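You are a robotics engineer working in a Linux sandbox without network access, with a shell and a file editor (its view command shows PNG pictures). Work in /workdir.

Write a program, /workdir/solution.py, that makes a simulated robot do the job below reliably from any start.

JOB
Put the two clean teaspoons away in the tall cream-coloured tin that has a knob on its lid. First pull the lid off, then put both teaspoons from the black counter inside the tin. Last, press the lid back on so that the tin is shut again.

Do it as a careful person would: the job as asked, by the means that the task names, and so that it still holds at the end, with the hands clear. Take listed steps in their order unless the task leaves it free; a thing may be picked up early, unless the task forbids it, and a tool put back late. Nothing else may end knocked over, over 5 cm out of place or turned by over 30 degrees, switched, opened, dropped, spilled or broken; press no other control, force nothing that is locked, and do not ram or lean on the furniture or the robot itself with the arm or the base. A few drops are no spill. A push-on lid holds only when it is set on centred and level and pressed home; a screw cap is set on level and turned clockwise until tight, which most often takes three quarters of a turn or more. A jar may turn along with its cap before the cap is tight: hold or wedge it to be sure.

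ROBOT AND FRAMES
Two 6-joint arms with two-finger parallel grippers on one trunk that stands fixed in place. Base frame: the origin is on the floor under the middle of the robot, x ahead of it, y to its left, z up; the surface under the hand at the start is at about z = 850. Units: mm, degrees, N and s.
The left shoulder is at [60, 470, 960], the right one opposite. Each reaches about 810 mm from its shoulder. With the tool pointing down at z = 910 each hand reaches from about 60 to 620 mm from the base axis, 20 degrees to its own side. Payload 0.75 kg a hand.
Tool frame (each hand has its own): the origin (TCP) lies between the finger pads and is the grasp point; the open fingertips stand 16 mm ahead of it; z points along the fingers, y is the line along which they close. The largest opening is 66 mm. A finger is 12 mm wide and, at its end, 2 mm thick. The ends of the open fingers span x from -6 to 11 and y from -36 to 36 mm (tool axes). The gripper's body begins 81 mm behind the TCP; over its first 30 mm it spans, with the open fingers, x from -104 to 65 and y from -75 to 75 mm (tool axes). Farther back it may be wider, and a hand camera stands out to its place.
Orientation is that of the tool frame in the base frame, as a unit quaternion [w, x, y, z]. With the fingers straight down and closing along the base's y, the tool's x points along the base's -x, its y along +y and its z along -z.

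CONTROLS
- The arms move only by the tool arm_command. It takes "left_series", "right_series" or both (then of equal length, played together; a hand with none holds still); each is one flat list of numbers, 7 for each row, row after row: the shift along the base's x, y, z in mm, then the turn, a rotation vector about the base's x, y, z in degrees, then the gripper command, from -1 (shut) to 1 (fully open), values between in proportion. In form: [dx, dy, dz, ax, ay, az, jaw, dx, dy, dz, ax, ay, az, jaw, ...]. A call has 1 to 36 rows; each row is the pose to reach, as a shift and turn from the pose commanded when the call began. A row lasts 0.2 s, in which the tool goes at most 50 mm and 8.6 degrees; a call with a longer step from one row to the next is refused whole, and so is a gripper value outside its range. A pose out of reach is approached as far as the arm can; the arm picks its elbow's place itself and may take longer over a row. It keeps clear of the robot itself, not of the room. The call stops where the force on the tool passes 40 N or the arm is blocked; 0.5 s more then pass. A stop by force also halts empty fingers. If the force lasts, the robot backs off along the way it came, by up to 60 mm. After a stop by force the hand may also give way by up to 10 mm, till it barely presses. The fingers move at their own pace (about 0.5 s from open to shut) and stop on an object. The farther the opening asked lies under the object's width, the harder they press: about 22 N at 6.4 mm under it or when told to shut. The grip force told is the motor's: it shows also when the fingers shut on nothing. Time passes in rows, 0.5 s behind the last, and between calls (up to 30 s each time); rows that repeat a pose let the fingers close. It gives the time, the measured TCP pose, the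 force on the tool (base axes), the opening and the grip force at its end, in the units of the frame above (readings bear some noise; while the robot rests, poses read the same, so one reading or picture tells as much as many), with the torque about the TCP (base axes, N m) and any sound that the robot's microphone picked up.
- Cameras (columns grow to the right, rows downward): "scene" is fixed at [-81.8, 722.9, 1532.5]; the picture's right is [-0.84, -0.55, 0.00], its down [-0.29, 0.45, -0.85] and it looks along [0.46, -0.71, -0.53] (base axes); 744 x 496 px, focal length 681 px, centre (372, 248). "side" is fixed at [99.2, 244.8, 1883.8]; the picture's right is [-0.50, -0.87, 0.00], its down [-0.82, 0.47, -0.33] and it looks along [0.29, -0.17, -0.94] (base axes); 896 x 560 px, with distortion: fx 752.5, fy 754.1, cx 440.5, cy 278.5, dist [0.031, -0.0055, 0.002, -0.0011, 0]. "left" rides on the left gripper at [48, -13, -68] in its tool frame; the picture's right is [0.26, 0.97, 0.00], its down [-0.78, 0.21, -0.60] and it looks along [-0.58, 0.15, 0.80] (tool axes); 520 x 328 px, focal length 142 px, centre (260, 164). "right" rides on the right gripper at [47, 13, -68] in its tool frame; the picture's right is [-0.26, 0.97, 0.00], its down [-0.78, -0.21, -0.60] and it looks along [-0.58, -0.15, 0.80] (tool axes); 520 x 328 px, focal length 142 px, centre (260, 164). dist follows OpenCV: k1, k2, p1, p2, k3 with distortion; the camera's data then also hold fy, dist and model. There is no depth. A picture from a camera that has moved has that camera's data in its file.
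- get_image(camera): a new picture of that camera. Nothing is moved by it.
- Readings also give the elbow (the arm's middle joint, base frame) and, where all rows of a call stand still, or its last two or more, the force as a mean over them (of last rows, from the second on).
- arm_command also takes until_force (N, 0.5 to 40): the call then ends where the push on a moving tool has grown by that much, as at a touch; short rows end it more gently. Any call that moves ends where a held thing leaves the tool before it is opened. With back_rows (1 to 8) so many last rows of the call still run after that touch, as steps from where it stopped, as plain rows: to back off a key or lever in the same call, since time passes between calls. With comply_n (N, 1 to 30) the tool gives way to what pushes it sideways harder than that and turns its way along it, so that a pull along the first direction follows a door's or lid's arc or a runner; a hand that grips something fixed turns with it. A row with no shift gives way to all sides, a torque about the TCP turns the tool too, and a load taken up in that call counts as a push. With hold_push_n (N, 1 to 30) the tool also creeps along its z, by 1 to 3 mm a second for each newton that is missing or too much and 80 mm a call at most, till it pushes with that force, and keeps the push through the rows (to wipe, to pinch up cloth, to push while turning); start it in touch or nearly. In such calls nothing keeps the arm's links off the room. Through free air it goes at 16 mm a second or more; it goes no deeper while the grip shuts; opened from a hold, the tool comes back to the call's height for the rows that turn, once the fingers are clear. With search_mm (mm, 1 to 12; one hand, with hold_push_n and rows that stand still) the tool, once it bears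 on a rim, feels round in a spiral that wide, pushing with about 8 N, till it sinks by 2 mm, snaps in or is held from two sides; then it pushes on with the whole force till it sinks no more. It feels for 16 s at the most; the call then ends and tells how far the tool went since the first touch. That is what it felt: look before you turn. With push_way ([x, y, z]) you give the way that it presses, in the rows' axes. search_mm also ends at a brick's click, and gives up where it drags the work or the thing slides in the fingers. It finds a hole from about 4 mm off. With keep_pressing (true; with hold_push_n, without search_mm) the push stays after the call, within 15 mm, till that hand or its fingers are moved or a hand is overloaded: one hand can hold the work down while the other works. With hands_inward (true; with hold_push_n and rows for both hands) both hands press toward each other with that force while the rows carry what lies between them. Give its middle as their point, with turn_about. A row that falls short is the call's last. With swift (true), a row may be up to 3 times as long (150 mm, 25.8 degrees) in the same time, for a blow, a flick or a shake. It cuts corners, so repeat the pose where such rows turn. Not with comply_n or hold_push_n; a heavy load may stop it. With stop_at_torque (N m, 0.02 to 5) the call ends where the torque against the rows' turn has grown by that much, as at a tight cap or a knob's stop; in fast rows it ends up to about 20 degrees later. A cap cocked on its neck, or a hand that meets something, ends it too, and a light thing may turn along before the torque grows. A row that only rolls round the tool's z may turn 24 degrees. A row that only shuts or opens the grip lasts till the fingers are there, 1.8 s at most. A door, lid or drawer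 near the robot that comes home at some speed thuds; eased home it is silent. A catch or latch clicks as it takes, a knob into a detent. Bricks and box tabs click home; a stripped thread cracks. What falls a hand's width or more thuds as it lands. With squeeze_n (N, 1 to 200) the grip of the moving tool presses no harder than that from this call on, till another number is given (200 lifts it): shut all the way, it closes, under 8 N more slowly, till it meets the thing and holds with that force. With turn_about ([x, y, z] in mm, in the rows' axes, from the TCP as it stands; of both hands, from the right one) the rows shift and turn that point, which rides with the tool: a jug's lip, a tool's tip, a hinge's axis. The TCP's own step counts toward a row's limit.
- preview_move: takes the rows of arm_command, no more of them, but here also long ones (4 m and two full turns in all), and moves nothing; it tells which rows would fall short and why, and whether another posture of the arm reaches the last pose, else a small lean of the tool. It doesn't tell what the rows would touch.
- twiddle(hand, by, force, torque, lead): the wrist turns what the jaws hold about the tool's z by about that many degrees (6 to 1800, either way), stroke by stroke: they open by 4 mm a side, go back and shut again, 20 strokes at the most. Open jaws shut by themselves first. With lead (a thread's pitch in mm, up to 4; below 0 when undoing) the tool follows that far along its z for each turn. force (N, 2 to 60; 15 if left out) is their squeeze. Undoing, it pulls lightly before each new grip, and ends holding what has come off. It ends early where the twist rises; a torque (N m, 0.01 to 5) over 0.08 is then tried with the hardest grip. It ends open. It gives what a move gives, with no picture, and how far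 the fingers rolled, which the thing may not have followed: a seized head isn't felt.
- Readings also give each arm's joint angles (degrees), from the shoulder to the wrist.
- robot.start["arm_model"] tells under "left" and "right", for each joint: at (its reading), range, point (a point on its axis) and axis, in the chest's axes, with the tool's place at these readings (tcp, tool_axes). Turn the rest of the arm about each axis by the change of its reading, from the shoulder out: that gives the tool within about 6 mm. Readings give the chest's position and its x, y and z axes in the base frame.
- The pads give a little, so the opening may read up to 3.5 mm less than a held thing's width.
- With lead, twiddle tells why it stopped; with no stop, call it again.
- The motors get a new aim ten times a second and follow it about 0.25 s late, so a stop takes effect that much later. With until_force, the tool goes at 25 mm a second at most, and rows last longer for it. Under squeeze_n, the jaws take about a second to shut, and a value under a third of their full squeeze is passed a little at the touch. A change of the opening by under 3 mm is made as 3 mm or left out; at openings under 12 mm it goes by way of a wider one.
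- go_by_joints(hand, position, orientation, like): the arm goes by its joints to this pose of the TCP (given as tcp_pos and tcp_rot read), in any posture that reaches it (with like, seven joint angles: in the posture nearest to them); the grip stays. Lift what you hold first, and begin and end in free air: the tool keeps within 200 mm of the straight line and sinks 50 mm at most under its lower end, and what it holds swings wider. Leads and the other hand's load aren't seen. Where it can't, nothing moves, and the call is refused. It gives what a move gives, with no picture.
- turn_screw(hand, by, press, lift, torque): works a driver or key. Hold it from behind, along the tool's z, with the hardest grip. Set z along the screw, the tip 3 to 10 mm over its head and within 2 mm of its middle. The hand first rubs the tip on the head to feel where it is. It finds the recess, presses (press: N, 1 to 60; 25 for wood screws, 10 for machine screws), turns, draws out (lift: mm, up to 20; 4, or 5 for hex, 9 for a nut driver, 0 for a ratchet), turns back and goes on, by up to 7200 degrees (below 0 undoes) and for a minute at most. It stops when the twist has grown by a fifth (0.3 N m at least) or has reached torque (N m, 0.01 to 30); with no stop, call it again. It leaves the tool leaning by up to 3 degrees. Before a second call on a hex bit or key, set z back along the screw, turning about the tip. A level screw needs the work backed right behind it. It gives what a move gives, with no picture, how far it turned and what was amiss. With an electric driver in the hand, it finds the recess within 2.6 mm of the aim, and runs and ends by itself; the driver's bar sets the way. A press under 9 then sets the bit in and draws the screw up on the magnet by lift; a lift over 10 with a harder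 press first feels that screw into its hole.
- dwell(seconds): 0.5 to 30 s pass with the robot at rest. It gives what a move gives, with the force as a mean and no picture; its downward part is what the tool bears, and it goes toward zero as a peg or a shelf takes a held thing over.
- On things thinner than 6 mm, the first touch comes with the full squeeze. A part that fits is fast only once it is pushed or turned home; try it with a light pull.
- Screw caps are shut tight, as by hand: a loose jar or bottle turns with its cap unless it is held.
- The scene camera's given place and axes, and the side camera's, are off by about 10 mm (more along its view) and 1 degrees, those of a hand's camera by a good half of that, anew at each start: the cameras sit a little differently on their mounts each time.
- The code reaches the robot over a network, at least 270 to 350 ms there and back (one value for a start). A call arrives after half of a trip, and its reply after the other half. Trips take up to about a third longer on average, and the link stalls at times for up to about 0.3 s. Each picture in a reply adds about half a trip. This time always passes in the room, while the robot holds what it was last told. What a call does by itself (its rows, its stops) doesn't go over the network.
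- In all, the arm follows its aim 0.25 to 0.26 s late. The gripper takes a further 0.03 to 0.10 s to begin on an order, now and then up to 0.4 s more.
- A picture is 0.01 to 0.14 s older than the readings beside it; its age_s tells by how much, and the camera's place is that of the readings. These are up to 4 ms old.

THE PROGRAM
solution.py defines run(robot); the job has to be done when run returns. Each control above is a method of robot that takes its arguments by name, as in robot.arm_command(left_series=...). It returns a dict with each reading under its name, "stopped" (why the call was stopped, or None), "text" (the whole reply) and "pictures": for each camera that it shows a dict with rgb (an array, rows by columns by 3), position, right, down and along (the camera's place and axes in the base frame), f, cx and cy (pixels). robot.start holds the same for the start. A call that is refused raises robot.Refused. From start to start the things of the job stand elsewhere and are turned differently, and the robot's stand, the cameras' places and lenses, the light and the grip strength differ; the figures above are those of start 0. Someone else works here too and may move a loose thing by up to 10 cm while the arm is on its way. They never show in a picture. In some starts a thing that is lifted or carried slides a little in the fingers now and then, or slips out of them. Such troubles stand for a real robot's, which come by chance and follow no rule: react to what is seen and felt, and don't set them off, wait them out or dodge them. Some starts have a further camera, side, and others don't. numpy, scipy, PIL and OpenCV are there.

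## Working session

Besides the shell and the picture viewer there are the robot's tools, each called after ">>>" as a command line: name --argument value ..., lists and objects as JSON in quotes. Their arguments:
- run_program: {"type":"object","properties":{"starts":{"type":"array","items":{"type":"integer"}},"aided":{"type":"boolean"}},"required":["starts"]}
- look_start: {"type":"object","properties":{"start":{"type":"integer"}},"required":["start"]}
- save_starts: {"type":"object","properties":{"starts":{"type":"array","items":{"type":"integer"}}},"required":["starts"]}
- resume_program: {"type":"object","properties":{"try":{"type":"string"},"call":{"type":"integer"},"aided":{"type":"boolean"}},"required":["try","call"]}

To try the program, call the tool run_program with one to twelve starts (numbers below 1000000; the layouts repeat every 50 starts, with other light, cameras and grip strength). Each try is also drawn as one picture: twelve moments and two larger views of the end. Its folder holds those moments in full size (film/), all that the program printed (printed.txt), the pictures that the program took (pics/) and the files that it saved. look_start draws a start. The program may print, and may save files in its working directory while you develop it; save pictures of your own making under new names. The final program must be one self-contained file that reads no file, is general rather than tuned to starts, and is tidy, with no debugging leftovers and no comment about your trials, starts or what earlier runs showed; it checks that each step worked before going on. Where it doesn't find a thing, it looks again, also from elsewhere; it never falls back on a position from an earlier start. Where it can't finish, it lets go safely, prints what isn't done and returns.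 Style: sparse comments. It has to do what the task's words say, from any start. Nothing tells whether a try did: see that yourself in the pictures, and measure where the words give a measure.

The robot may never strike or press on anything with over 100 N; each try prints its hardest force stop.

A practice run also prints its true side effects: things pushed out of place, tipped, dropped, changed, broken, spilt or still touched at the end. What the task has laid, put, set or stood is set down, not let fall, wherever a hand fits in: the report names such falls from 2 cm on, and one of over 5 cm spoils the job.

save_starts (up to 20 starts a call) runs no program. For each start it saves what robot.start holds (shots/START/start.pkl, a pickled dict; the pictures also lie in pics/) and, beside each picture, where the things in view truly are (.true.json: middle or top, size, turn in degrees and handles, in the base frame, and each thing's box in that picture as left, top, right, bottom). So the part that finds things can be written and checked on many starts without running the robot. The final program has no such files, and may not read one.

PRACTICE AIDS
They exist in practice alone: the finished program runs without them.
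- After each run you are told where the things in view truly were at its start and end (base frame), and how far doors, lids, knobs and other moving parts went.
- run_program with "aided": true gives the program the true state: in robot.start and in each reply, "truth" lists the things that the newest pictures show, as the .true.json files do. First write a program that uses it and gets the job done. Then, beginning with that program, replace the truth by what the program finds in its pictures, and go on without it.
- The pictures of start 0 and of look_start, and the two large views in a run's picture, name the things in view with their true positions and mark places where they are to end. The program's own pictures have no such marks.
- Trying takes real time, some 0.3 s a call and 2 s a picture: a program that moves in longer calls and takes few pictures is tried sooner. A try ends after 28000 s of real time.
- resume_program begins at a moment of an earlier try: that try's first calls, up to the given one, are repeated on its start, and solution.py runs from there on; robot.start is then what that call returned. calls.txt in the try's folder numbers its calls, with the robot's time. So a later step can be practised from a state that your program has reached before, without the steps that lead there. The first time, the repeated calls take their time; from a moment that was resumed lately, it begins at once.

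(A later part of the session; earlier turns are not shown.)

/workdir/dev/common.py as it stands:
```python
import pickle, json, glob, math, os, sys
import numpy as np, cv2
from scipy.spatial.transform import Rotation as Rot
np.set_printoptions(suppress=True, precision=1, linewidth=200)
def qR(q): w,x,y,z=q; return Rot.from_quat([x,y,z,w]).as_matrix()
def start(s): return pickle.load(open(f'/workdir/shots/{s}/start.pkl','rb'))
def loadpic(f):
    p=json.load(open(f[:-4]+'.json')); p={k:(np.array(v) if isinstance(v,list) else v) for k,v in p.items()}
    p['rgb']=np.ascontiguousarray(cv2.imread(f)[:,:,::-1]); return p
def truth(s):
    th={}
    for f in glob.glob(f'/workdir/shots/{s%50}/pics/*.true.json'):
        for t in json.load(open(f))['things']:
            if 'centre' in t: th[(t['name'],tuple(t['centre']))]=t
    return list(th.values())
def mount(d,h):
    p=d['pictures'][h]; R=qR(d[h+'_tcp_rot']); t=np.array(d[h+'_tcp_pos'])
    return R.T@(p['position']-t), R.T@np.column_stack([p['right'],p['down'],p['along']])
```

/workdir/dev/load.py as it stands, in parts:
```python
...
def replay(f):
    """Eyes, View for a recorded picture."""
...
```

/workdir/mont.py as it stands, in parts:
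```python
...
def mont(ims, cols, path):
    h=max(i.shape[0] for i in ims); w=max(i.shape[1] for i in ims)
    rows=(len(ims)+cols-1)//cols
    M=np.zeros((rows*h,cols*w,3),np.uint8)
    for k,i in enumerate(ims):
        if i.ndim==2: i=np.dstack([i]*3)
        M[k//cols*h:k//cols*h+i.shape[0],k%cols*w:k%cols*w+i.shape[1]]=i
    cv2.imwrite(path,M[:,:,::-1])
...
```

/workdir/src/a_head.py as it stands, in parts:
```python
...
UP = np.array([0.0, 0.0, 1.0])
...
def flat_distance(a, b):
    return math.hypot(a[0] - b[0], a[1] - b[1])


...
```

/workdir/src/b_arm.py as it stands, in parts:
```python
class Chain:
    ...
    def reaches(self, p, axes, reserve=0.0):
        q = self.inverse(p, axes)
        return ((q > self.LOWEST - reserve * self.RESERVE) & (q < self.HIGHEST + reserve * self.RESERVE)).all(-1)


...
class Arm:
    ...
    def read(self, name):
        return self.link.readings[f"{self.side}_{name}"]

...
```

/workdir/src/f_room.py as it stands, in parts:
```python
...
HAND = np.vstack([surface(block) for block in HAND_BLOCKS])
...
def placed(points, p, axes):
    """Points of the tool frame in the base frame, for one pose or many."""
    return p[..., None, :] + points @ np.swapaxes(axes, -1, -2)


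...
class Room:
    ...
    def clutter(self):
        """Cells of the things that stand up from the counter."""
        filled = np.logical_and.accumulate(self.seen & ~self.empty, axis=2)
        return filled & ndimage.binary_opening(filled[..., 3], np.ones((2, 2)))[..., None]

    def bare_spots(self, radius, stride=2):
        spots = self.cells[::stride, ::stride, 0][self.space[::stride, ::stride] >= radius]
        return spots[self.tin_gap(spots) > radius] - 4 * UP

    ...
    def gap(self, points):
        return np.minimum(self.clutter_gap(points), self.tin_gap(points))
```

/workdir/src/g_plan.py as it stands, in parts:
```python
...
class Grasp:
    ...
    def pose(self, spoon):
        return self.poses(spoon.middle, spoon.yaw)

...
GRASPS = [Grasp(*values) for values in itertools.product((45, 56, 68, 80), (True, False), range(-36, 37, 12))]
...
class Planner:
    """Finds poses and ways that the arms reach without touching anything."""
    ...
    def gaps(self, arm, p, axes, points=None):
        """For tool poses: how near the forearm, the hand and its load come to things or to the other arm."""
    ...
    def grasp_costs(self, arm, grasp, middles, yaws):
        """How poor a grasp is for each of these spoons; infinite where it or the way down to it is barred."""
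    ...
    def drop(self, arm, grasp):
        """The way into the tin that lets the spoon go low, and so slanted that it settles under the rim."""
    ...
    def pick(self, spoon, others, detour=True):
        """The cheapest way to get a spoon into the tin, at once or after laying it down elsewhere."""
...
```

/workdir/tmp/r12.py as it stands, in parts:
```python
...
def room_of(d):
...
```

```bash
cd /workdir && cat src/c_view.py src/d_spoon.py
```

```text
def sample(image, uv):
    """Bilinear values of an image at pixel places (column, row)."""
    if image.ndim == 3:
        return np.stack([sample(image[..., k], uv) for k in range(image.shape[2])], -1)
    return ndimage.map_coordinates(image, [uv[..., 1], uv[..., 0]], order=1, mode="nearest")


def ramp(value, low, high):
    return np.clip((value - low) / (high - low), 0.0, 1.0)


def grid(*ranges):
    return np.stack(np.meshgrid(*ranges, indexing="ij"), -1)


def disc(radius):
    return cv2.getStructuringElement(cv2.MORPH_ELLIPSE, (2 * radius + 1,) * 2)


class View:
    """A picture with its camera, and colours told relative to the black counter."""

    def __init__(self, picture, pose=None):
        given = np.array(picture["position"], float), np.column_stack([picture[k] for k in ("right", "down", "along")])
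        self.position, self.axes = pose or given
        self.focal = np.array([picture["f"], picture.get("fy", picture["f"])], float)
        self.centre = np.array([picture["cx"], picture["cy"]], float) - 0.5
        self.dist = picture.get("dist")
        self.rgb = cv2.GaussianBlur(np.asarray(picture["rgb"], np.float32), (0, 0), 0.6) + 4.0
        self.size = np.array(self.rgb.shape[1::-1])
        self.hidden = np.zeros(self.rgb.shape[:2], np.uint8)
        self.fillings = {}
        self.name, self.tool = None, None  # the camera, and the pose of the hand that carries it

    def unskew(self, change):
        p, axes = self.tool
        swing = axes @ change @ axes.T
        self.position, self.axes, self.tool = p + swing @ (self.position - p), swing @ self.axes, (p, axes @ change)

    def project(self, points):
        local = (points - self.position) @ self.axes
        xy = local[..., :2] / np.maximum(local[..., 2:], 1.0)
        if self.dist is not None:
            k1, k2, p1, p2, k3 = self.dist
            x, y = xy[..., 0], xy[..., 1]
            r2 = np.minimum(x * x + y * y, 1.5)
            gain = 1 + r2 * (k1 + r2 * (k2 + r2 * k3))
            xy = np.stack([x * gain + 2 * p1 * x * y + p2 * (r2 + 2 * x * x),
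                           y * gain + 2 * p2 * x * y + p1 * (r2 + 2 * y * y)], -1)
        return self.centre + self.focal * xy

    def ground(self, uv, height):
        """Where the rays through pixels meet a level plane; far away for those that miss it."""
        xy = (uv - self.centre) / self.focal
        rays = np.concatenate([xy, np.ones_like(xy[..., :1])], -1) @ self.axes.T
        return self.position + rays * (height - self.position[2]) / np.minimum(rays[..., 2:], -1e-3)

    def pixel(self, point):
        """Width of a pixel at a place."""
        return max((point - self.position) @ self.axes[:, 2], 20.0) / self.focal[0]

    def filled(self, radius):
        """Brightness with dark streaks filled in, such as polished steel shows."""
        if radius not in self.fillings:
            self.fillings[radius] = cv2.morphologyEx(self.bright, cv2.MORPH_CLOSE, disc(radius))
        return self.fillings[radius]

    def shows(self, uv):
        inside = ((uv > 1) & (uv < self.size - 2)).all(-1)
        cell = np.clip(np.rint(uv), 0, self.size - 1).astype(int)
        return inside & (self.hidden[cell[..., 1], cell[..., 0]] == 0)

    def paint(self, mask, points, value=1):
        """Fills the outline of a convex set of points, cut off just ahead of the camera."""
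        depth = (points - self.position) @ self.axes[:, 2] - 3.0
        ahead, behind = points[depth > 0], points[depth <= 0]
        if len(ahead):
            part = depth[depth > 0][:, None] / (depth[depth > 0][:, None] - depth[depth <= 0])
            cuts = ahead[:, None] + part[..., None] * (behind - ahead[:, None])
            uv = np.clip(self.project(np.vstack([ahead, cuts.reshape(-1, 3)])), -3e4, 3e4)
            cv2.fillConvexPoly(mask, cv2.convexHull(np.rint(uv).astype(np.int32)), value)

    def balance(self, fallback=None):
        """Takes the counter's colour as the neutral dark; then maps brightness and hues."""
        uv = grid(np.arange(3.0, self.size[0], 6), np.arange(3.0, self.size[1], 6)).reshape(-1, 2)
        spots = self.ground(uv, COUNTER)
        uv = uv[self.shows(uv) & (np.abs(spots[:, 0] - 590) < 220) & (np.abs(spots[:, 1]) < 650)]
        self.neutral = fallback
        if len(uv) > 200 or fallback is None:
            colours = sample(self.rgb, uv) if len(uv) else self.rgb.reshape(-1, 3)
            level = colours.mean(1)
            self.neutral = np.median(colours[level <= 1.7 * np.percentile(level, 15)], axis=0)
        relative = cv2.GaussianBlur(self.rgb, (0, 0), 0.7) / self.neutral
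        self.bright = (self.rgb / self.neutral).mean(2)
        self.warm = np.log(relative[..., 0] / relative[..., 2])
        self.green = 0.5 * np.log(relative[..., 1] ** 2 / (relative[..., 0] * relative[..., 2]))
        self.maps = {
            "cream": ramp(self.bright, 1.35, 2.0) * ramp(self.warm, 0.03, 0.1) * ramp(self.warm, 0.5, 0.36),
            "wood": ramp(self.warm, 0.3, 0.55) * ramp(self.bright, 0.5, 0.8),
        }
        return self


def revolve(profile, lift=0.0):
    """Points of a convex body of revolution from (radius, height) pairs."""
    angles = np.radians(np.arange(0, 360, 5.0))
    return np.vstack([np.column_stack([r * np.cos(angles), r * np.sin(angles), np.full(len(angles), z + lift)])
                      for r, z in profile])


BODY = [(48.0, 0.0), (51.5, 2.0), (53.0, 6.0), (53.0, TIN_HEIGHT)]
CAP = [(56.0, 0.0), (55.3, 14.0), (54.0, 17.0), (51.0, 19.5), (45.0, 22.0), (35.0, 24.0), (20.0, 25.5), (5.0, 26.0)]
STEM = [(4.5, 27.0), (4.5, 34.0)]
KNOB = [(5.0, 34.0), (9.0, 36.5), (10.0, 39.0), (9.0, 42.0), (5.0, 44.0)]


def lid_parts(lift=0.0):
    return [("cream", revolve(CAP, lift)), ("wood", revolve(STEM, lift)), ("wood", revolve(KNOB, lift))]


# Shapes are lists of coloured convex parts, later ones in front. A tin's origin is the middle of its rim.
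LID = lid_parts()
TIN = [("cream", revolve(BODY, -TIN_HEIGHT))]
SHUT_TIN = TIN + lid_parts(LID_SHUT - RIM)
OPEN_TIN = TIN + [("dark", revolve([(TIN_RADIUS - 1.0, 0.0)]))]


class Round:
    """Pose of a body of revolution, fitted to its outline in a view."""

    def __init__(self, shape, origin, axis=UP):
        self.shape, self.origin, self.axis = shape, np.array(origin, float), unit(np.array(axis, float))
        self.match, self.support = 0.0, 0

    def frame(self):
        first = unit(np.cross([0.0, 1.0, 0.0], self.axis))
        return np.column_stack([first, np.cross(self.axis, first), self.axis])

    def parts(self):
        frame = self.frame()
        return [(colour, self.origin + points @ frame.T) for colour, points in self.shape]

    def outline(self, view):
        """Visible borders of the coloured parts: their points, outward normals and colours."""
        borders, hulls = [], []
        for colour, points in self.parts():
            points = points[(points - view.position) @ view.axes[:, 2] > 8.0]
            if len(points) < 3:
                continue
            uv = view.project(points)
            order = cv2.convexHull(uv.astype(np.float32), returnPoints=False).ravel()
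            edges = uv[np.roll(order, -1)] - uv[order]
            lengths = np.linalg.norm(edges, axis=1) + 1e-9
            normals = edges[:, ::-1] * [1.0, -1.0] / lengths[:, None]
            ends = np.cumsum(lengths)
            stations = np.arange(0.0, ends[-1], max(2.0, ends[-1] / 160))
            edge = np.searchsorted(ends, stations)
            depth = (points - view.position) @ view.axes[:, 2]
            a, b = order[edge], np.roll(order, -1)[edge]
            part = 1 - (ends[edge] - stations) / lengths[edge]
            part = part * depth[a] / (part * depth[a] + (1 - part) * depth[b])
            borders.append((points[a] + part[:, None] * (points[b] - points[a]), normals[edge]))
            hulls.append((colour, normals, (normals * uv[order]).sum(1)))
        if not borders:
            return np.zeros((0, 3)), np.zeros((0, 2)), np.zeros(0, str)
        points, normals = (np.vstack(column) for column in zip(*borders))
        uv = view.project(points)
        sides = []
        for offset in (-0.3, 0.3, -3.0):
            colours = np.full(len(uv), "", "U5")
            for colour, hull_normals, limits in hulls:
                colours[((uv + offset * normals) @ hull_normals.T <= limits).all(1)] = colour
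            sides.append(colours)
        inner, outer, deep = sides
        mouth = (inner == "dark") & (outer == "cream")
        normals = np.where(mouth[:, None], -normals, normals)
        colours = np.where(mouth, outer, inner)
        wide = np.where(mouth, self._covered(hulls[0], uv - 4.0 * normals), deep != "dark")
        keep = (inner != outer) & (colours != "dark") & wide & view.shows(uv + 2 * normals) & view.shows(uv - 2 * normals)
        return points[keep], normals[keep], colours[keep]

    @staticmethod
    def _covered(hull, uv):
        return (uv @ hull[1].T <= hull[2]).all(1)

    @staticmethod
    def _edges(view, uv, normals, colours, reach):
        """Offset along each normal to where its colour ends, and how plain that step is."""
        step = max(0.25, reach / 12)
        half = max(4, int(0.5 * reach / step))
        offsets = np.arange(-reach / step - half, reach / step + half + 0.5) * step
        places = uv[:, None] + normals[:, None] * offsets[:, None]
        values = np.zeros(places.shape[:2])
        for colour, image in view.maps.items():
            values[colours == colour] = sample(image, places[colours == colour])
        total = np.cumsum(values, axis=1)
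        middle = offsets[half:-half] + step / 2
        fall = (2 * total[:, half:-half] - total[:, :-2 * half] - total[:, 2 * half:]) / half
        fall = fall * view.shows(places[:, half:-half] + normals[:, None] * half * step / 2)
        strength = fall.max(1)
        if reach <= 3:
            rgb = sample(view.rgb, places)
            fall = np.linalg.norm(rgb[:, :-2 * half] - rgb[:, 2 * half:], axis=2) * (fall > 0.15 * strength[:, None])
            middle = middle - step / 2
        weight = np.maximum(fall - 0.8 * fall.max(1, keepdims=True), 0) + 1e-9
        return (weight * middle).sum(1) / weight.sum(1), strength

    def fit(self, view, slack, rise=12.0, lean=4.0):
        """Refines the pose, thought good to slack sideways, rise in height and lean in degrees."""
        origin, frame = self.origin.copy(), self.frame()
        prior = np.diag(1.0 / np.array([slack, slack, rise, lean, lean]) ** 2)
        state = np.zeros(5)
        first = min(36.0, 1.5 * slack * view.focal[0] / max(np.linalg.norm(origin - view.position) - 30, 50.0))
        for reach in np.maximum(first * np.array([1, 1, 0.7, 0.5, 0.35, 0.2, 0, 0, 0]), [4] * 6 + [2.5] * 3):
            points, normals, colours = self.outline(view)
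            self.match, self.support = 0.0, len(points)
            if len(points) < 12:
                break
            uv = view.project(points)
            offsets, strength = self._edges(view, uv, normals, colours, reach)
            nudges = [*np.eye(3), *(math.radians(1) * np.cross(frame[:, k], points - self.origin) for k in (0, 1))]
            jacobian = np.column_stack([((view.project(points + 0.1 * d) - uv) * normals).sum(1) * 10 for d in nudges])
            change, spread = np.zeros(5), max(0.6, reach / 4)
            for _ in range(6):
                weights = ramp(strength, 0.1, 0.4) / (1 + ((offsets - jacobian @ change) / spread) ** 2) / (4 * spread ** 2)
                normal = jacobian.T @ (jacobian * weights[:, None]) + prior
                change = np.linalg.solve(normal, jacobian.T @ (weights * offsets) - prior @ state)
            state += change
            self.origin, self.axis = origin + state[:3], turn(frame[:, :2] @ state[3:]) @ frame[:, 2]
            self.match = float(np.mean((strength > 0.15) & (np.abs(offsets - jacobian @ change) < 1.3)))
            self.residual = (offsets - jacobian @ change, strength, points, normals, colours)  #D
        return self

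    def cover(self, view):
        """The share of the cream surface that the view shows, and how much of that is cream there."""
        mask = np.zeros_like(view.hidden)
        for colour, points in self.parts():
            view.paint(mask, points, int(colour == "cream"))
        seen = (mask > 0) & (view.hidden == 0)
        if not seen.any():
            return 0.0, 0.0
        whole = view.project(np.vstack([points for _, points in self.parts()]))
        return float(view.shows(whole).mean()), float(view.maps["cream"][seen].mean())

    def fits(self, view):
        return self.match > 0.55 and self.support > 40 and self.cover(view)[1] > 0.45


def find_round(view, shapes, height):
    """The best fit of one of the shapes, standing with its origin at that height, to the view's cream patches."""
    mask = cv2.morphologyEx(((view.maps["cream"] > 0.4) & (view.hidden == 0)).astype(np.uint8), cv2.MORPH_OPEN,
                            np.ones((3, 3), np.uint8))
    _, _, stats, centres = cv2.connectedComponentsWithStats(mask)
    fits = []
    for shape in shapes:
        middle = height + shape[0][1][:, 2].min() / 2 + shape[0][1][:, 2].max() / 2
        for area, centre in zip(stats[1:, cv2.CC_STAT_AREA], view.ground(centres[1:], middle)):
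            if 300 < centre[0] < 850 and abs(centre[1]) < 700 and 1500 < area * view.pixel(centre) ** 2 < 60000:
                found = Round(shape, at_height(centre, height)).fit(view, 40.0)
                found = Round(shape, at_height(view.ground(view.project(found.origin), height), height)).fit(view, 15.0)
                if found.fits(view) and found.cover(view)[0] > 0.5 and abs(found.origin[2] - height) < 45:
                    fits.append(found)
    return max(fits, key=lambda found: found.match ** 3 * found.support, default=None)


def spoon_height(station):
    """Height over the counter of a lying spoon, so far from the end of its handle."""
    return np.interp(station, [0, 20, 50, 80, 95, 118, 140], [2.0, 1.5, 6.0, 12.0, 12.0, 9.0, 7.0])


def spoon_outline():
    """Border points of a spoon about its middle, their outward normals and the room inside them."""
    stations = np.arange(6.0, 92, 7)
    widths = np.interp(stations, [10, 25, 40, 55, 70, 90], [5.25, 4.7, 4.0, 3.4, 2.9, 2.5])
    angles = np.radians(np.arange(-135.0, 136, 18))
    places = np.vstack([[[0, 2], [0, -2]], np.column_stack([stations, widths]), np.column_stack([stations, -widths]),
                        np.column_stack([118 + 22 * np.cos(angles), 14.5 * np.sin(angles)])])
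    normals = np.vstack([[[-1, 0]] * 2, [[0, 1]] * len(stations), [[0, -1]] * len(stations),
                         unit(np.column_stack([np.cos(angles) / 22, np.sin(angles) / 14.5]))])
    points = np.column_stack([places - [SPOON_LENGTH / 2, 0.0], spoon_height(places[:, 0])])
    room = np.concatenate([[6.0, 6.0], widths, widths, np.full(len(angles), 6.0)])
    return points, np.column_stack([normals, np.zeros(len(normals))]), room


class Spoon:
    """A spoon lying on the counter: the point under its middle, and its bearing from handle to bowl."""

    POINTS, NORMALS, ROOM = spoon_outline()
    BOWL = POINTS[:, 0] > 26

    def __init__(self, middle, yaw, match=0.0):
        self.middle, self.yaw, self.match = np.array(middle, float), float(yaw), match

    def place(self, station):
        return self.middle + (station - SPOON_LENGTH / 2) * heading(self.yaw)

    def spine(self):
        stations = np.linspace(0.0, SPOON_LENGTH, 15)
        return self.place(stations[:, None]) + spoon_height(stations)[:, None] * UP

    @classmethod
    def levels(cls, view, poses, gap):
        """For poses (x, y, z, yaw): the brightness just inside and outside each border point, and which ones show."""
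        local = np.stack([cls.POINTS - cls.NORMALS * np.minimum(cls.ROOM, gap)[:, None], cls.POINTS + cls.NORMALS * gap])
        uv = view.project(np.einsum("nij,skj->snki", turn(poses[:, 3:] * UP), local) + poses[:, None, :3])
        streak = round(3.5 / view.pixel(poses[0, :3]))
        return *np.log(sample(view.filled(min(streak, 6)), uv)), view.shows(uv).all(0)

    @classmethod
    def matches(cls, view, poses, unseen=0.3):
        inner, outer, shown = cls.levels(view, poses, 5.0)
        plain = ramp(inner - outer, 0.05, 0.5) * ramp(outer - np.median(outer, axis=1, keepdims=True), 0.8, 0.4)
        plain = np.where(shown, plain, unseen)
        return np.minimum(plain[:, cls.BOWL].mean(1), plain[:, ~cls.BOWL].mean(1)) * (shown.mean(1) > 0.3)

    def refitted(self, view, close=False):
        """The best pose near this one. A close view may show only a part, but it tells the distance too."""
        pose = np.append(self.middle, self.yaw)
        ways = np.vstack([np.eye(4)[[0, 1, 3]], np.append(1.5 * unit(self.middle - view.position), 0.0)])
        steps = grid(*[np.arange(-2, 3)] * 3, np.arange(-2, 3) if close else [0]).reshape(-1, 4) @ ways
        for stride in (3.0, 3.0, 2.0, 1.0, 0.5):
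            poses = pose + stride * steps
            inner, outer, shown = self.levels(view, poses, max(1.5 * view.pixel(self.middle), 1.2 + stride))
            contrast = (np.tanh(inner - outer) * shown).sum(1) / np.maximum(shown.sum(1), 12)
            pose = poses[np.argmax(contrast - 0.01 * ((poses[:, 2] - self.middle[2]) / 8) ** 2)]
        return Spoon(pose[:3], pose[3], float(self.matches(view, pose[None], 0.9 if close else 0.3)[0]))


def find_spoons(view):
    """Spoons in a view, best first: bright spots of a bowl's size from which a handle leads away."""
    spots = grid(np.arange(220.0, 900, 3), np.arange(-750.0, 750, 3), [COUNTER + 9])[:, :, 0]
    uv = view.project(spots)
    level = np.log(sample(view.bright, uv))
    spot = ndimage.gaussian_filter(level, 2.5) - ndimage.gaussian_filter(ndimage.grey_opening(level, 15), 2.5)
    spot *= view.shows(uv) & (np.linalg.norm(spots - view.position, axis=2) < 3.0 * view.focal[0])
    peaks = np.argwhere((spot == ndimage.maximum_filter(spot, 7)) & (spot > 0.25))
    spoons = []
    for i, j in sorted(peaks, key=lambda peak: -spot[tuple(peak)])[:40]:
        poses = grid([-5.0, 0, 5], [-5.0, 0, 5], [COUNTER], np.arange(0.0, 360, 4)).reshape(-1, 4)
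        poses[:, :2] += spots[i, j, :2] - 48 * turn(poses[:, 3:] * UP)[:, :2, 0]
        matches = Spoon.matches(view, poses)
        if matches.max() > 0.45:
            pose = poses[np.argmax(matches)]
            spoons.append(Spoon(pose[:3], pose[3]).refitted(view))
    return distinct([spoon for spoon in spoons if spoon.match > 0.55], 20.0)


def distinct(spoons, apart):
    kept = []
    for spoon in sorted(spoons, key=lambda spoon: -spoon.match):
        if all(flat_distance(spoon.middle, other.middle) > apart for other in kept):
            kept.append(spoon)
    return kept
```

```bash
cd /workdir && cat src/e_eye.py src/dbg.py; cat dev/sum.sh dev/lg.sh; cat tmp/r12.py; cat dev/load.py; ls runs | tail -20
```

```text
def box(xs, ys, zs):
    return grid(xs, ys, zs).reshape(-1, 3).astype(float)


def finger_hull(opening, side):
    points = np.vstack([box([-2, 9], [-0.5, 2.5], [16.5]), box([-12, 15], [1.5, 15], [-10]),
                        box([-23, 22], [4, 45], [-42]), box([-36, 27], [6, 52], [-81])])
    return (points + [0.0, opening / 2, 0.0]) * [1.0, side, 1.0]


# Convex blocks of the hand behind its fingers, in the tool frame.
HAND_BLOCKS = [box([-42, 42], [-75, 75], [-81, -118]), box([30, 65], [-30, 30], [-66, -105]),
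               box([-108, -40], [-28, 28], [-96, -160]), box([-45, 45], [-45, 45], [-118, -235])]
BALL = unit(np.delete(box(*[[-1, 0, 1]] * 3), 13, axis=0))


def finger_edges(opening):
    """Points on the fingers' edges as the hand's camera sees them, and each edge's direction."""
    points, directions = [], []
    for side in (1.0, -1.0):
        def place(*p):
            return (np.array(p) + [0.0, opening / 2, 0.0]) * [1.0, side, 1.0]

        outer, front, back = place(8.15, 1.69, 16.0), place(8.22, 0.25, 16.0), place(-1.32, 0.06, 15.47)
        for start, end, parts in ((outer + [4.62, 9.68 * side, -22.0], outer, np.linspace(0.0, 0.9, 10)),
                                  (front, back, np.linspace(0.25, 0.75, 4)),
                                  (back, back + [-16.2, 4.5 * side, -45.0], np.linspace(0.06, 1.0, 14))):
            points.append(start + parts[:, None] * (end - start))
            directions.append(np.tile(side * unit(end - start), (len(parts), 1)))
    return np.vstack(points), np.vstack(directions)


class Eyes:
    """Takes pictures; knows where the hands' cameras really sit and what the robot hides."""

    def __init__(self, link, arms):
        self.link, self.arms = link, arms
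        pictures = link.readings["pictures"]
        self.fixed = [name for name in ("scene", "side") if name in pictures]
        self.neutral, self.mounts = {}, {}
        for arm in arms:
            view = View(pictures[arm.side])
            self.mounts[arm.side] = arm.axes.T @ (view.position - arm.p), arm.axes.T @ view.axes

    def picture(self, name):
        return self.link.call("get_image", camera=name)["pictures"][name]

    def look(self, name, picture=None):  #D
    #F def look(self, name):
        picture = picture or self.picture(name)  #D
        #F picture = self.picture(name)
        record(self, name, picture)  #D
        pose = None
        for arm in self.arms:
            if arm.side == name:
                pose = arm.p + arm.axes @ self.mounts[name][0], arm.axes @ self.mounts[name][1]
        view = View(picture, pose)
        view.name = name
        view.tool = next(((arm.p, arm.axes) for arm in self.arms if arm.side == name), None)
        for arm in self.arms:
            parts = [finger_hull(arm.width, side) for side in (1, -1)]
            if arm.side != name:
                parts = [part + 14.0 * np.sign(part - part.mean(0)) for part in parts + HAND_BLOCKS]
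            for part in parts:
                view.paint(view.hidden, arm.p + part @ arm.axes.T)
            if arm.side != name:
                joints = [arm.shoulder - 110 * UP, arm.shoulder, *arm.chain.links(arm.p, arm.axes)]
                for ends in zip(joints, joints[1:]):
                    view.paint(view.hidden, np.vstack([end + 62 * BALL for end in ends]))
        view.hidden = cv2.dilate(view.hidden, np.ones((3, 3), np.uint8))
        view.balance(self.neutral.get(name))
        self.neutral[name] = view.neutral
        return view

    def calibrate(self, arm):
        """Fits the camera's mount to the edges of the fingers, seen against the wall at three openings."""
        shots = []
        for opening in (23.0, 43.0, MAX_OPENING):
            arm.grip(opening)
            picture = self.picture(arm.side)
            view = View(picture)
            shots.append((view, view.rgb.max(2), *finger_edges(arm.width)))
        position, axes = self.mounts[arm.side]

        def mount(state):
            return position + axes @ state[:3], axes @ turn(state[3:])

        def edges(shot, state):
            view, _, points, directions = shot
            view.position, view.axes = mount(state)
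            uv = view.project(points)
            along = unit(view.project(points + 0.1 * directions) - uv)
            return uv, along[:, ::-1] * [-1.0, 1.0]

        def contrast(state):
            total = 0.0
            for shot in shots[::2]:
                uv, normals = edges(shot, state)
                total += np.clip(sample(shot[1], uv + 3 * normals) - sample(shot[1], uv - 3 * normals), -40, 40).mean()
            return total

        shifts = grid(np.arange(-14.0, 15, 2), np.arange(-14.0, 15, 2), np.arange(-24.0, 25, 3), [0], [0], [0])
        state = max(shifts.reshape(-1, 6), key=contrast)
        prior = np.diag(0.25 / np.array([8.0, 8.0, 16.0, 0.9, 0.9, 0.9]) ** 2)
        for reach in (8, 6, 5, 4, 3, 2, 2):
            rows, offsets, plain = [], [], []
            for shot in shots:
                uv, normals = edges(shot, state)
                steps = np.arange(-reach - 1, reach + 1.01, 0.25)
                values = sample(shot[1], uv[:, None] + normals[:, None] * steps[:, None])
                rise = values[:, 8:] - values[:, :-8]
                weight = np.maximum(rise - 0.7 * rise.max(1, keepdims=True), 0) + 1e-9
                offsets.append(weight @ steps[4:-4] / weight.sum(1))
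                plain.append(rise.max(1) > 20)
                rows.append(np.column_stack([((edges(shot, state + 0.01 * e)[0] - uv) * normals).sum(1) * 100
                                             for e in np.eye(6)]))
            rows, offsets, plain = np.vstack(rows), np.concatenate(offsets), np.concatenate(plain)
            change = np.zeros(6)
            for _ in range(5):
                weights = plain / (1 + ((offsets - rows @ change) / (reach / 6)) ** 2)
                change = np.linalg.solve(rows.T @ (rows * weights[:, None]) + prior,
                                         rows.T @ (weights * offsets) - prior @ state)
            state = state + change
        match = np.mean(plain & (np.abs(offsets - rows @ change) < 0.7))
        log("calibrate", arm.side, state, round(match, 2))  #D
        if match > 0.55:
            self.mounts[arm.side] = mount(state)
        return match > 0.55


def hand_skew(sightings):
    """The turn from a hand's axes as read to its true ones that makes its views of the upright tin agree."""
    def misfit(state):
        skew, errors = turn(state[:3]), [state[:3] / 4]
        for view, tin in sightings:
            p, axes = view.tool
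            change = axes @ skew @ axes.T
            ray = change @ (tin.origin - view.position)
            error = p + change @ (tin.origin - p) - at_height(state[3:], RIM)
            along = error @ unit(ray)
            errors += [(error - along * unit(ray)) / 3, [along / (0.03 * np.linalg.norm(ray))],
                       np.degrees((change @ tin.axis)[:2]) / 2.5]
        return np.concatenate(errors)

    if not sightings:
        raise Failure("a hand's camera does not see the tin")
    return turn(least_squares(misfit, [0.0, 0.0, 0.0, *sightings[0][1].origin[:2]], loss="soft_l1").x[:3])


import pickle
np.set_printoptions(suppress=True, precision=1, linewidth=200)
_LOG = open("dbg.txt", "w")
def log(*a): print(*a, file=_LOG, flush=True)
_N = [0]
def record(eyes, name, picture):
    r = {k: v for k, v in eyes.link.readings.items() if k not in ("pictures", "text")}
    _N[0] += 1
    pickle.dump((name, picture, r, dict(eyes.mounts), dict(eyes.neutral), (eyes.link.count, [a.chain.skew for a in eyes.arms])), open(f"v{_N[0]:03d}_{name}.pkl", "wb"))
    log(f"  view {_N[0]} {name} [{eyes.link.count}]")
def _truth(job, name): return [t for t in job.link.readings.get("truth") or [] if t["name"] == name and "centre" in t]
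def check(job, found):
    if isinstance(found, Spoon):
        t = min(_truth(job, "teaspoon"), key=lambda t: flat_distance(t["centre"], found.middle), default=None)
        log("    = spoon", found.middle, round(found.yaw), round(found.match, 2), t and ("err", (found.middle-t["centre"])[:2], round(wrap(found.yaw-t["yaw"]))))
    else:
        name, dz = ("lid", -22) if found.shape is LID else ("tea canister", 67.5)
        t = _truth(job, name)
        log("    =", name[:3], found.origin, np.degrees(found.axis[:2]), round(found.match, 2), found.support, t and ("err", found.origin-t[0]["centre"]-dz*UP, t[0]["tilt"]))
def spoon_check(job, arm):
    if "truth" not in job.link.robot.start: return
    job.eyes.picture(job.plan.other(arm).side)
    mid = arm.p + arm.axes@(arm.load[0]+arm.load[-1])/2; d = unit(arm.axes@(arm.load[0]-arm.load[-1]))
    t = min(_truth(job, "teaspoon"), key=lambda t: np.linalg.norm(t["centre"]-mid), default=None); c = _truth(job, "tea canister")
    log("    = held spoon", mid, "tilt", round(math.degrees(math.asin(-d[2]))), "tip", arm.p+arm.axes@arm.load[0]-job.room.tin, t and c and ("relerr", (mid-job.room.tin)-(np.array(t["centre"])-c[0]["centre"]-67.5*UP), t["tilt"]))
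def lid_check(job, arm, hold, rim):
    if "truth" not in job.link.robot.start: return
    job.eyes.look(job.plan.other(arm).side)
    l, c = _truth(job, "lid"), _truth(job, "tea canister"); near = -heading(arm.azimuth(rim))
    mine = arm.p + arm.axes@(hold.origin + 22*hold.bias@hold.axis) - rim
    if l and c:
        e = np.array(l[0]["centre"])-c[0]["centre"]-67.5*UP - mine
        log("    = LIDERR near,side,up", round(e@near,1), round(e@np.cross(UP,near),1), round(e[2],1), "tilt", l[0]["tilt"])
#!/bin/bash
# usage: sum.sh run  -> key lines of each start
for d in /workdir/runs/$1*; do echo "== $(basename $d)"; grep -h "${2:-^detour\|TROUBLE\|LIDERR\|held spoon\|^stow\|!!\|tight}" $d/dbg.txt | sed 's/array(//g; s/  */ /g; s/\[ /[/g; s/Grasp(station=//; s/bowl_first=//; s/lean=//; s/held spoon \[[^]]*\]//; s/(the readings are.*//; s/None//g; s/near,side,up//; s/\(\.[0-9]\)[0-9]\+/\1/g' | cut -c1-130; done
#!/bin/bash
# usage: lg.sh run from-pattern n
f=$(ls -d /workdir/runs/$1*|head -1)/dbg.txt
sed 's/ e=\[.*//; s/array(//g; s/  */ /g; s/\[ /[/g; s/ t=[0-9.]*//' $f | { if [ -z "$F" ]; then sed 's/ F=\[[^]]*\]//'; else cat; fi; } | grep -v "^ view" | cut -c1-170 | sed -n "/$2/,\$p" | head -${3:-60}
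exec(open('/workdir/dev/load.py').read())
def room_of(d):
    R=Room(); V=[]; s=int(d.split('start')[1])%50; T=truth(s)
    sk={l.split()[1]:np.array(l.split('[')[1].strip(']\n').split(),float) for l in open(d+'/dbg.txt') if l.startswith('skew')}
    n=0
    for l in open(d+'/dbg.txt'):
        if l.startswith('skew'): break
        n+=l.startswith('  view')
    for f in sorted(glob.glob(d+'/v*.pkl'))[:n]:
        v=replay(f)[1]
        if v.tool is None: continue
        v.unskew(turn(sk[v.name])); R.carve(v); V.append(v)
    R.tin=at_height([t for t in T if t['name']=='tea canister'][0]['centre'],RIM); R.forget(R.tin,83)
    sp=sorted([Spoon(at_height(t['centre'],COUNTER),t['yaw']) for t in T if t['name']=='teaspoon'],key=lambda x:-x.middle[1])
    return R,V,sp
if __name__=='__main__':
  ims=[]
  for run in sys.argv[1:]:
   for d in sorted(glob.glob(f'runs/{run}*')):
    R,V,sp=room_of(d); sh=sp[0].middle-[410,200,850]
    H=R.clutter().sum(2)*8; im=np.zeros((*H.shape,3),np.uint8); im[...,1]=np.clip(R.space*1.2,0,150); im[R.space>=88,2]=255; im[H>0]=np.stack([255+0*H,255-H*1.5,0*H],-1)[H>0]
    im=cv2.resize(im[::-1,::-1],None,fx=3,fy=3,interpolation=cv2.INTER_NEAREST); o=[]
    for c,r,h in (((330,0),37,110),((350,-360),45,46),((598,-412),60,90),((750,500),80,68)):
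        c=np.array([*c,850.])+sh; g=R.clutter_gap(c+revolve([(r,h)])); g2=R.clutter_gap(c+revolve([(r+30,h)])); o.append(f'{g.mean():.0f}/{g.max():.0f}|{g2.min():.0f}')
        cv2.circle(im,(int((804-c[1])*3/8),int((900-c[0])*3/8)),int(r*3/8),(255,255,255),1)
    print(d[5:],*o); ims.append(im)
  mont(ims,3,'tmp/s.png')
import os, sys, glob, json, pickle
_cwd=os.getcwd(); os.chdir('/workdir/tmp')
for _f in sorted(glob.glob('/workdir/src/[a-z]_*.py')):
    exec(compile(open(_f).read(),_f,'exec'),globals())
    if _f.endswith('a_head.py'): exec(open('/workdir/src/dbg.py').read(),globals())
os.chdir(_cwd)
sys.path[:0]=['/workdir','/workdir/dev']
from common import start, loadpic, truth, qR
from mont import mont
def draw(view, pts, col=(255,0,0), im=None, k=1, g=0.7):
    if im is None: im=cv2.resize((255*np.clip((view.rgb-4)/255,0,1)**g).astype(np.uint8),None,fx=k,fy=k,interpolation=cv2.INTER_CUBIC)
    if len(pts):
        for p in (view.project(pts)+.5)*k-.5:
            if np.abs(p).max()<5000: cv2.circle(im,(int(round(p[0])),int(round(p[1]))),0 if k<2 else 1,col,-1)
    return im
def replay(f):
    """Eyes, View for a recorded picture."""
    name, picture, r, mounts, neutral, count = pickle.load(open(f,'rb'))
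    class Rb: start=dict(r, pictures={'left':picture,'right':picture})
    L=Link(Rb); arms=[Arm(L,s) for s in('left','right')]; E=Eyes(L,arms); E.mounts=mounts; E.neutral=neutral
    if isinstance(count,tuple):
        for a,k in zip(arms,count[1]): a.unskew(k)
    global record; record=lambda *a:None
    v=E.look(name,picture); v.name=name; v.truth=r.get('truth'); v.file=f
    return E,v
def views(run): return [replay(f)[1] for f in sorted(glob.glob(f'/workdir/runs/{run}/v*.pkl'))]
def masked(v,k=1):
    im=draw(v,[],k=1); c,_=cv2.findContours(v.hidden,cv2.RETR_LIST,cv2.CHAIN_APPROX_SIMPLE); cv2.drawContours(im,c,-1,(0,255,255),1); return cv2.resize(im,None,fx=k,fy=k,interpolation=cv2.INTER_AREA)
020_start25
020_start33
020_start41
020_start9
021_start9
022_start1
022_start9
023_start133
023_start217
023_start9
024_start101
024_start109
025_start101
026_start101
027_start101
027_start109
028_start100
028_start117
028_start125
028_start133
```

```bash
cd /workdir && cat > tmp/r13.py <<'EOF'
exec(open('/workdir/tmp/r12.py').read().split("if __name__")[0])
import time
d='runs/028_start117'
R,V,sp=room_of(d)
E,v=replay(sorted(glob.glob(d+'/v*.pkl'))[-1])
P=Planner(E.arms,E,R)
print(R.tin,[s.middle for s in sp])
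for a in E.arms: print(a.side,a.p, flat_distance(a.shoulder,R.tin))
for a in E.arms:
    for g in GRASPS:
        if g.lean>=0:
            dr=P.drop(a,g)
            if dr: print(a.side,g,round(dr.cost))
print(len(R.bare_spots(88,5)), R.bare_spots(88,5)[:,:2].tolist())
for s in sp:
    try:
        pk=P.pick(s,[]); print(pk.cost,pk.arm.side,pk.grasp,pk.stage and (pk.stage.middle,pk.stage.yaw))
    except Failure as f: print(f)
EOF
python3 tmp/r13.py; grep -n "TROUBLE\|^stow\|^spoons\|= lid\|= tea" runs/028_start117/dbg.txt | head -40
```

```text
[645. 152. 985.] [array([460., 250., 850.]), array([ 480., -140.,  850.])]
left [ 568.8  213.6 1074.4] 665.8044908229442
right [ 513.3    1.9 1079.6] 853.7374420745525
left Grasp(station=45, bowl_first=True, lean=0) 44
left Grasp(station=45, bowl_first=True, lean=12) 38
left Grasp(station=45, bowl_first=True, lean=24) 45
left Grasp(station=45, bowl_first=True, lean=36) 45
left Grasp(station=45, bowl_first=False, lean=0) 102
left Grasp(station=45, bowl_first=False, lean=12) 93
left Grasp(station=45, bowl_first=False, lean=24) 92
left Grasp(station=56, bowl_first=True, lean=0) 49
left Grasp(station=56, bowl_first=True, lean=12) 43
left Grasp(station=56, bowl_first=True, lean=24) 45
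left Grasp(station=56, bowl_first=True, lean=36) 54
left Grasp(station=56, bowl_first=False, lean=0) 89
left Grasp(station=56, bowl_first=False, lean=12) 85
left Grasp(station=56, bowl_first=False, lean=24) 86
left Grasp(station=56, bowl_first=False, lean=36) 94
left Grasp(station=68, bowl_first=True, lean=0) 55
left Grasp(station=68, bowl_first=True, lean=12) 51
left Grasp(station=68, bowl_first=True, lean=24) 49
left Grasp(station=68, bowl_first=True, lean=36) 58
left Grasp(station=68, bowl_first=False, lean=0) 80
left Grasp(station=68, bowl_first=False, lean=12) 80
left Grasp(station=68, bowl_first=False, lean=24) 84
left Grasp(station=68, bowl_first=False, lean=36) 86
left Grasp(station=80, bowl_first=True, lean=0) 61
left Grasp(station=80, bowl_first=True, lean=12) 56
left Grasp(station=80, bowl_first=True, lean=24) 55
left Grasp(station=80, bowl_first=True, lean=36) 69
left Grasp(station=80, bowl_first=False, lean=0) 76
left Grasp(station=80, bowl_first=False, lean=12) 74
left Grasp(station=80, bowl_first=False, lean=24) 83
left Grasp(station=80, bowl_first=False, lean=36) 79
left Grasp(station=38, bowl_first=True, lean=36) 41
right Grasp(station=45, bowl_first=True, lean=24) 183
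right Grasp(station=45, bowl_first=True, lean=36) 135
right Grasp(station=56, bowl_first=True, lean=36) 186
right Grasp(station=38, bowl_first=True, lean=36) 106
54 [[472.0, 440.0], [512.0, 440.0], [512.0, 480.0], [552.0, 0.0], [552.0, 400.0], [552.0, 440.0], [592.0, -200.0], [592.0, -160.0], [592.0, -120.0], [592.0, -80.0], [592.0, -40.0], [592.0, 0.0], [592.0, 400.0], [592.0, 440.0], [632.0, -240.0], [632.0, -200.0], [632.0, -160.0], [632.0, -80.0], [632.0, -40.0], [632.0, 0.0], [632.0, 360.0], [632.0, 400.0], [632.0, 440.0], [632.0, 720.0], [672.0, -240.0], [672.0, -40.0], [672.0, 0.0], [672.0, 360.0], [672.0, 400.0], [672.0, 720.0], [712.0, -240.0], [712.0, -120.0], [712.0, -80.0], [712.0, -40.0], [712.0, 0.0], [712.0, 360.0], [712.0, 400.0], [752.0, -160.0], [752.0, -120.0], [752.0, -80.0], [752.0, -40.0], [752.0, 0.0], [752.0, 320.0], [752.0, 360.0], [792.0, -160.0], [792.0, -120.0], [792.0, -80.0], [792.0, -40.0], [792.0, 0.0], [792.0, 40.0], [792.0, 80.0], [792.0, 120.0], [792.0, 320.0], [792.0, 360.0]]
43.07104139612883 left Grasp(station=45, bowl_first=True, lean=12) None
there is no way to get a teaspoon into the tin
43:spoons [(array([456.3, 249.5, 850. ]), 272, 1.0), (array([ 491.8, -150. ,  850. ]), 273, 1.0)]
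46:    = tea [646.2 157.7 987.7] [1.3 0.7] 0.96 191 ('err', array([1.2, 5.7, 3.2]), 0)
49:    = tea [642.8 150.7 978. ] [-1.7  2.4] 0.97 158 ('err', array([-2.2, -1.3, -6.5]), 0)
53:    = lid [648.1 157.5 971.8] [-0.   1.6] 0.66 175 ('err', array([3.1, 5.5, 0.8]), 0)
56:    = lid [649.1 157.5 970.7] [-1.9  2.2] 0.65 170 ('err', array([ 4.1,  5.5, -0.3]), 0)
60:    = lid [647.8 157.1 971.9] [0.8 1.1] 0.65 116 ('err', array([3.8, 5.1, 0.9]), 0)
66:    = lid [ 647.1  156.7 1004.9] [1.2 1.1] 0.61 116 ('err', array([ 3.1,  4.7, -0.1]), 0)
69:    = lid [654.7 320.8 880. ] [0.6 1.2] 0.75 117 ('err', array([ 2.7,  6.8, -0. ]), 0)
80:    = tea [644.8 158.3 986.7] [1.1 0.6] 1.0 145 ('err', array([1.8, 5.3, 2.2]), 0)
83:    = lid [656.3 316.7 851.1] [-0.2  1.4] 0.94 147 ('err', array([3.3, 5.7, 1.1]), 0)
88:    = tea [645.  158.4 986.8] [1.1 0.8] 1.0 145 ('err', array([2. , 5.4, 2.3]), 0)
89:stow left Grasp(station=45, bowl_first=True, lean=12) 37.21819850394646
92:    = tea [640.8 152.  979.3] [-1.6  2.5] 0.89 131 ('err', array([-2.2, -1. , -5.2]), 0)
122:    = tea [645.9 157.3 986.6] [1.  0.8] 1.0 146 ('err', array([2.9, 4.3, 2.1]), 0)
125:spoons []
128:TROUBLE stow_spoon there is no way to get a teaspoon into the tin
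157:spoons [(array([ 498.3, -150.5,  850. ]), 272, 1.0)]
158:TROUBLE stow_spoon there is no way to get a teaspoon into the tin
187:spoons [(array([ 490.8, -150.5,  850. ]), 274, 1.0)]
188:TROUBLE stow_spoon there is no way to get a teaspoon into the tin
217:spoons [(array([ 497.8, -149.5,  850. ]), 272, 1.0)]
218:TROUBLE stow_spoon there is no way to get a teaspoon into the tin
247:spoons [(array([ 491.8, -150. ,  850. ]), 273, 1.0)]
248:TROUBLE stow_spoon there is no way to get a teaspoon into the tin
253:    = tea [643.9 158.9 986.3] [1.1 0.8] 1.0 146 ('err', array([0.9, 5.9, 1.8]), 0)
256:    = lid [656.  316.3 851.3] [-0.3  1.4] 0.95 146 ('err', array([3. , 5.3, 1.3]), 0)
259:    = tea [640.1 152.  976.9] [-1.4  2.8] 0.89 131 ('err', array([-2.9, -1. , -7.6]), 0)
263:    = tea [645.8 158.7 985.2] [0.4 1.4] 0.95 88 ('err', array([2.8, 5.7, 0.7]), 0)
266:    = lid [656.8 320.3 850.9] [-0.3  1.3] 0.93 187 ('err', array([3.8, 9.3, 0.9]), 0)
269:    = lid [656.9 319.8 850. ] [-0.4  1.1] 0.87 166 ('err', array([ 3.9,  8.8, -0. ]), 0)
273:    = lid [657.4 319.9 850.3] [0.6 1.1] 0.73 116 ('err', array([3.4, 7.9, 0.3]), 0)
277:    = lid [ 645.5  157.9 1016.4] [0.8 0.9] 0.65 115 ('err', array([3.5, 4.9, 0.4]), 0)
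297:    = tea [650.  162.5 986.5] [1.1 0.7] 0.95 188 ('err', array([2. , 5.5, 2. ]), 0)
```

```bash
cd /workdir && ls runs/028_start117 | head -20; cat runs/028_start117/printed.txt | head; python3 -c "
import sys; sys.path[:0]=['dev']
from common import truth
for t in truth(17): print(t)"
```

```text
calls.txt
dbg.txt
film
film.png
lag.txt
pics
printed.txt
solution.py
v001_left.pkl
v002_left.pkl
v003_left.pkl
v004_right.pkl
v005_right.pkl
v006_right.pkl
v007_scene.pkl
v008_side.pkl
v009_left.pkl
v010_left.pkl
v011_right.pkl
v012_right.pkl
  trouble: stow_spoon 109 there is no way to get a teaspoon into the tin
  trouble: stow_spoon 137 there is no way to get a teaspoon into the tin
  trouble: stow_spoon 165 there is no way to get a teaspoon into the tin
  trouble: stow_spoon 193 there is no way to get a teaspoon into the tin
  trouble: stow_spoon 221 there is no way to get a teaspoon into the tin
Stopped: there is no way to get a teaspoon into the tin.
Not done: the teaspoons are not both in the tin.
{'name': 'tea canister', 'centre': [645.0, 152.0, 917.0], 'size': [106.0, 106.0, 135.0], 'yaw': -150.0, 'tilt': 0, 'foot_top_z': [850.0, 985.0]}
{'name': 'teaspoon', 'centre': [460.0, 250.0, 857.0], 'size': [140.0, 29.0, 14.0], 'yaw': -90.0, 'tilt': 0, 'foot_top_z': [850.0, 864.0], 'handles': [[460.0, 269.0, 857.0]], 'box': [50, 131, 113, 145]}
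{'name': 'teaspoon', 'centre': [480.0, -140.0, 857.0], 'size': [140.0, 29.0, 14.0], 'yaw': -90.0, 'tilt': 0, 'foot_top_z': [850.0, 864.0], 'handles': [[480.0, -121.0, 857.0]]}
{'name': 'kitchen scale tare button', 'centre': [354.0, -585.0, 869.0], 'handles': [[354.0, -585.0, 871.0]], 'moves': 'slides', 'axis': [0.0, 0.0, -1.0], 'now': -0.0, 'shut_open': [0.0, 2.0]}
{'name': 'kitchen scale', 'centre': [440.0, -530.0, 859.0], 'size': [170.0, 220.0, 18.0], 'yaw': -90.0, 'tilt': 0, 'foot_top_z': [850.0, 868.0]}
{'name': 'ramekin', 'centre': [400.0, -310.0, 873.0], 'size': [90.0, 88.0, 46.0], 'yaw': -90.0, 'tilt': 0, 'foot_top_z': [850.0, 896.0]}
{'name': 'mortar', 'centre': [648.0, -362.0, 895.0], 'size': [130.0, 127.0, 90.0], 'yaw': -90.0, 'tilt': 0, 'foot_top_z': [850.0, 940.0]}
```

```bash
cd /workdir && cat >> tmp/r13.py <<'EOF'
s=sp[1]
for a in E.arms:
    print(a.side,[(g.station,int(g.bowl_first),g.lean,round(c)) for g in GRASPS if (c:=P.grasp_costs(a,g,s.middle[None],[s.yaw])[0])<1e9])
a=E.arms[1]
for g in GRASPS[:14]:
    p,ax=g.pose(s); places=p+np.array([-12.,0,35,70,105])[:,None]*UP
    pts=placed(HAND,places[1:],ax)
    print(g,a.chain.reaches(places,ax).all(),P.gaps(a,places[1:],ax,HAND).round(), R.gap(pts).min(-1).round(), pts[0][R.gap(pts[0]).argmin()])
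H=R.clutter().sum(2)*8; im=np.zeros((*H.shape,3),np.uint8); im[...,1]=np.clip(R.space*1.2,0,150); im[R.space>=88,2]=255; im[H>0]=np.stack([255+0*H,255-H*1.5,0*H],-1)[H>0]
im=cv2.resize(im[::-1,::-1],None,fx=5,fy=5,interpolation=cv2.INTER_NEAREST)
sh=sp[0].middle-[410,200,850]
for c,r,h in (((330,0),37,110),((350,-360),45,46),((598,-412),60,90),((750,500),80,68),((340,-215),25,68)):
    c=np.array([*c,850.])+sh
    cv2.circle(im,(int((804-c[1])*5/8),int((900-c[0])*5/8)),int(r*5/8),(255,255,255),1)
mont([im],1,'tmp/s.png')
EOF
python3 tmp/r13.py | tail -17
```

```text
left Grasp(station=80, bowl_first=False, lean=12) 74
left Grasp(station=80, bowl_first=False, lean=24) 83
left Grasp(station=80, bowl_first=False, lean=36) 79
left Grasp(station=38, bowl_first=True, lean=36) 41
right Grasp(station=45, bowl_first=True, lean=24) 183
right Grasp(station=45, bowl_first=True, lean=36) 135
right Grasp(station=56, bowl_first=True, lean=36) 186
right Grasp(station=38, bowl_first=True, lean=36) 106
54 [[472.0, 440.0], [512.0, 440.0], [512.0, 480.0], [552.0, 0.0], [552.0, 400.0], [552.0, 440.0], [592.0, -200.0], [592.0, -160.0], [592.0, -120.0], [592.0, -80.0], [592.0, -40.0], [592.0, 0.0], [592.0, 400.0], [592.0, 440.0], [632.0, -240.0], [632.0, -200.0], [632.0, -160.0], [632.0, -80.0], [632.0, -40.0], [632.0, 0.0], [632.0, 360.0], [632.0, 400.0], [632.0, 440.0], [632.0, 720.0], [672.0, -240.0], [672.0, -40.0], [672.0, 0.0], [672.0, 360.0], [672.0, 400.0], [672.0, 720.0], [712.0, -240.0], [712.0, -120.0], [712.0, -80.0], [712.0, -40.0], [712.0, 0.0], [712.0, 360.0], [712.0, 400.0], [752.0, -160.0], [752.0, -120.0], [752.0, -80.0], [752.0, -40.0], [752.0, 0.0], [752.0, 320.0], [752.0, 360.0], [792.0, -160.0], [792.0, -120.0], [792.0, -80.0], [792.0, -40.0], [792.0, 0.0], [792.0, 40.0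], [792.0, 80.0], [792.0, 120.0], [792.0, 320.0], [792.0, 360.0]]
43.07104139612883 left Grasp(station=45, bowl_first=True, lean=12) None
there is no way to get a teaspoon into the tin
left []
right [(45, 1, -36, 102), (45, 1, -24, 32), (45, 1, -12, 12), (45, 0, 12, 17), (45, 0, 24, 32), (45, 0, 36, 102), (56, 1, -36, 76), (56, 1, -24, 32), (56, 1, -12, 17), (56, 0, 0, 10), (56, 0, 12, 20), (56, 0, 24, 73), (56, 0, 36, 102), (68, 1, -36, 44), (68, 1, -24, 38), (68, 1, -12, 32), (68, 1, 0, 18), (68, 0, 0, 21), (68, 0, 12, 36), (68, 0, 24, 106), (68, 0, 36, 108), (80, 1, -36, 114), (80, 1, -24, 41), (80, 1, -12, 42), (80, 1, 0, 27), (80, 0, 0, 36), (80, 0, 12, 45), (80, 0, 24, 112), (80, 0, 36, 114)]
Grasp(station=45, bowl_first=True, lean=-36) True [ 4. 20. 33. 43.] [ 4. 20. 33. 43.] [ 495.  -210.   883.8]
Grasp(station=45, bowl_first=True, lean=-24) True [14. 25. 38. 46.] [14. 25. 38. 46.] [ 405.  -187.4  925.6]
Grasp(station=45, bowl_first=True, lean=-12) True [23. 35. 45. 57.] [23. 35. 45. 57.] [ 405.  -174.2  950.6]
Grasp(station=45, bowl_first=True, lean=0) False [31. 38. 43. 66.] [31. 38. 43. 66.] [ 405.  -153.5  947.5]/workdir/src/f_room.py:93: RuntimeWarning: invalid value encountered in cast
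  cell = np.rint((inside - self.cells[0, 0, 0]) / self.CELL).astype(int)
Traceback (most recent call last):
  File "/workdir/tmp/r13.py", line 26, in <module>
    print(g,a.chain.reaches(places,ax).all(),P.gaps(a,places[1:],ax,HAND).round(), R.gap(pts).min(-1).round(), pts[0][R.gap(pts[0]).argmin()])
                                             ~~~~~~^^^^^^^^^^^^^^^^^^^^^^
  File "/workdir/src/g_plan.py", line 87, in gaps
    return np.minimum(gap.min(-1), self.room.gap(0.3 * elbow + 0.7 * wrist) - 40)
                                   ~~~~~~~~~~~~~^^^^^^^^^^^^^^^^^^^^^^^^^^^
  File "/workdir/src/f_room.py", line 107, in gap
    return np.minimum(self.clutter_gap(points), self.tin_gap(points))
                      ~~~~~~~~~~~~~~~~^^^^^^^^
  File "/workdir/src/f_room.py", line 94, in clutter_gap
    return np.hypot(self.distance[cell[..., 0], cell[..., 1], cell[..., 2]], np.linalg.norm(points - inside, axis=-1))
                    ~~~~~~~~~~~~~^^^^^^^^^^^^^^^^^^^^^^^^^^^^^^^^^^^^^^^^^^
IndexError: index -9223372036854775808 is out of bounds for axis 0 with size 79
```

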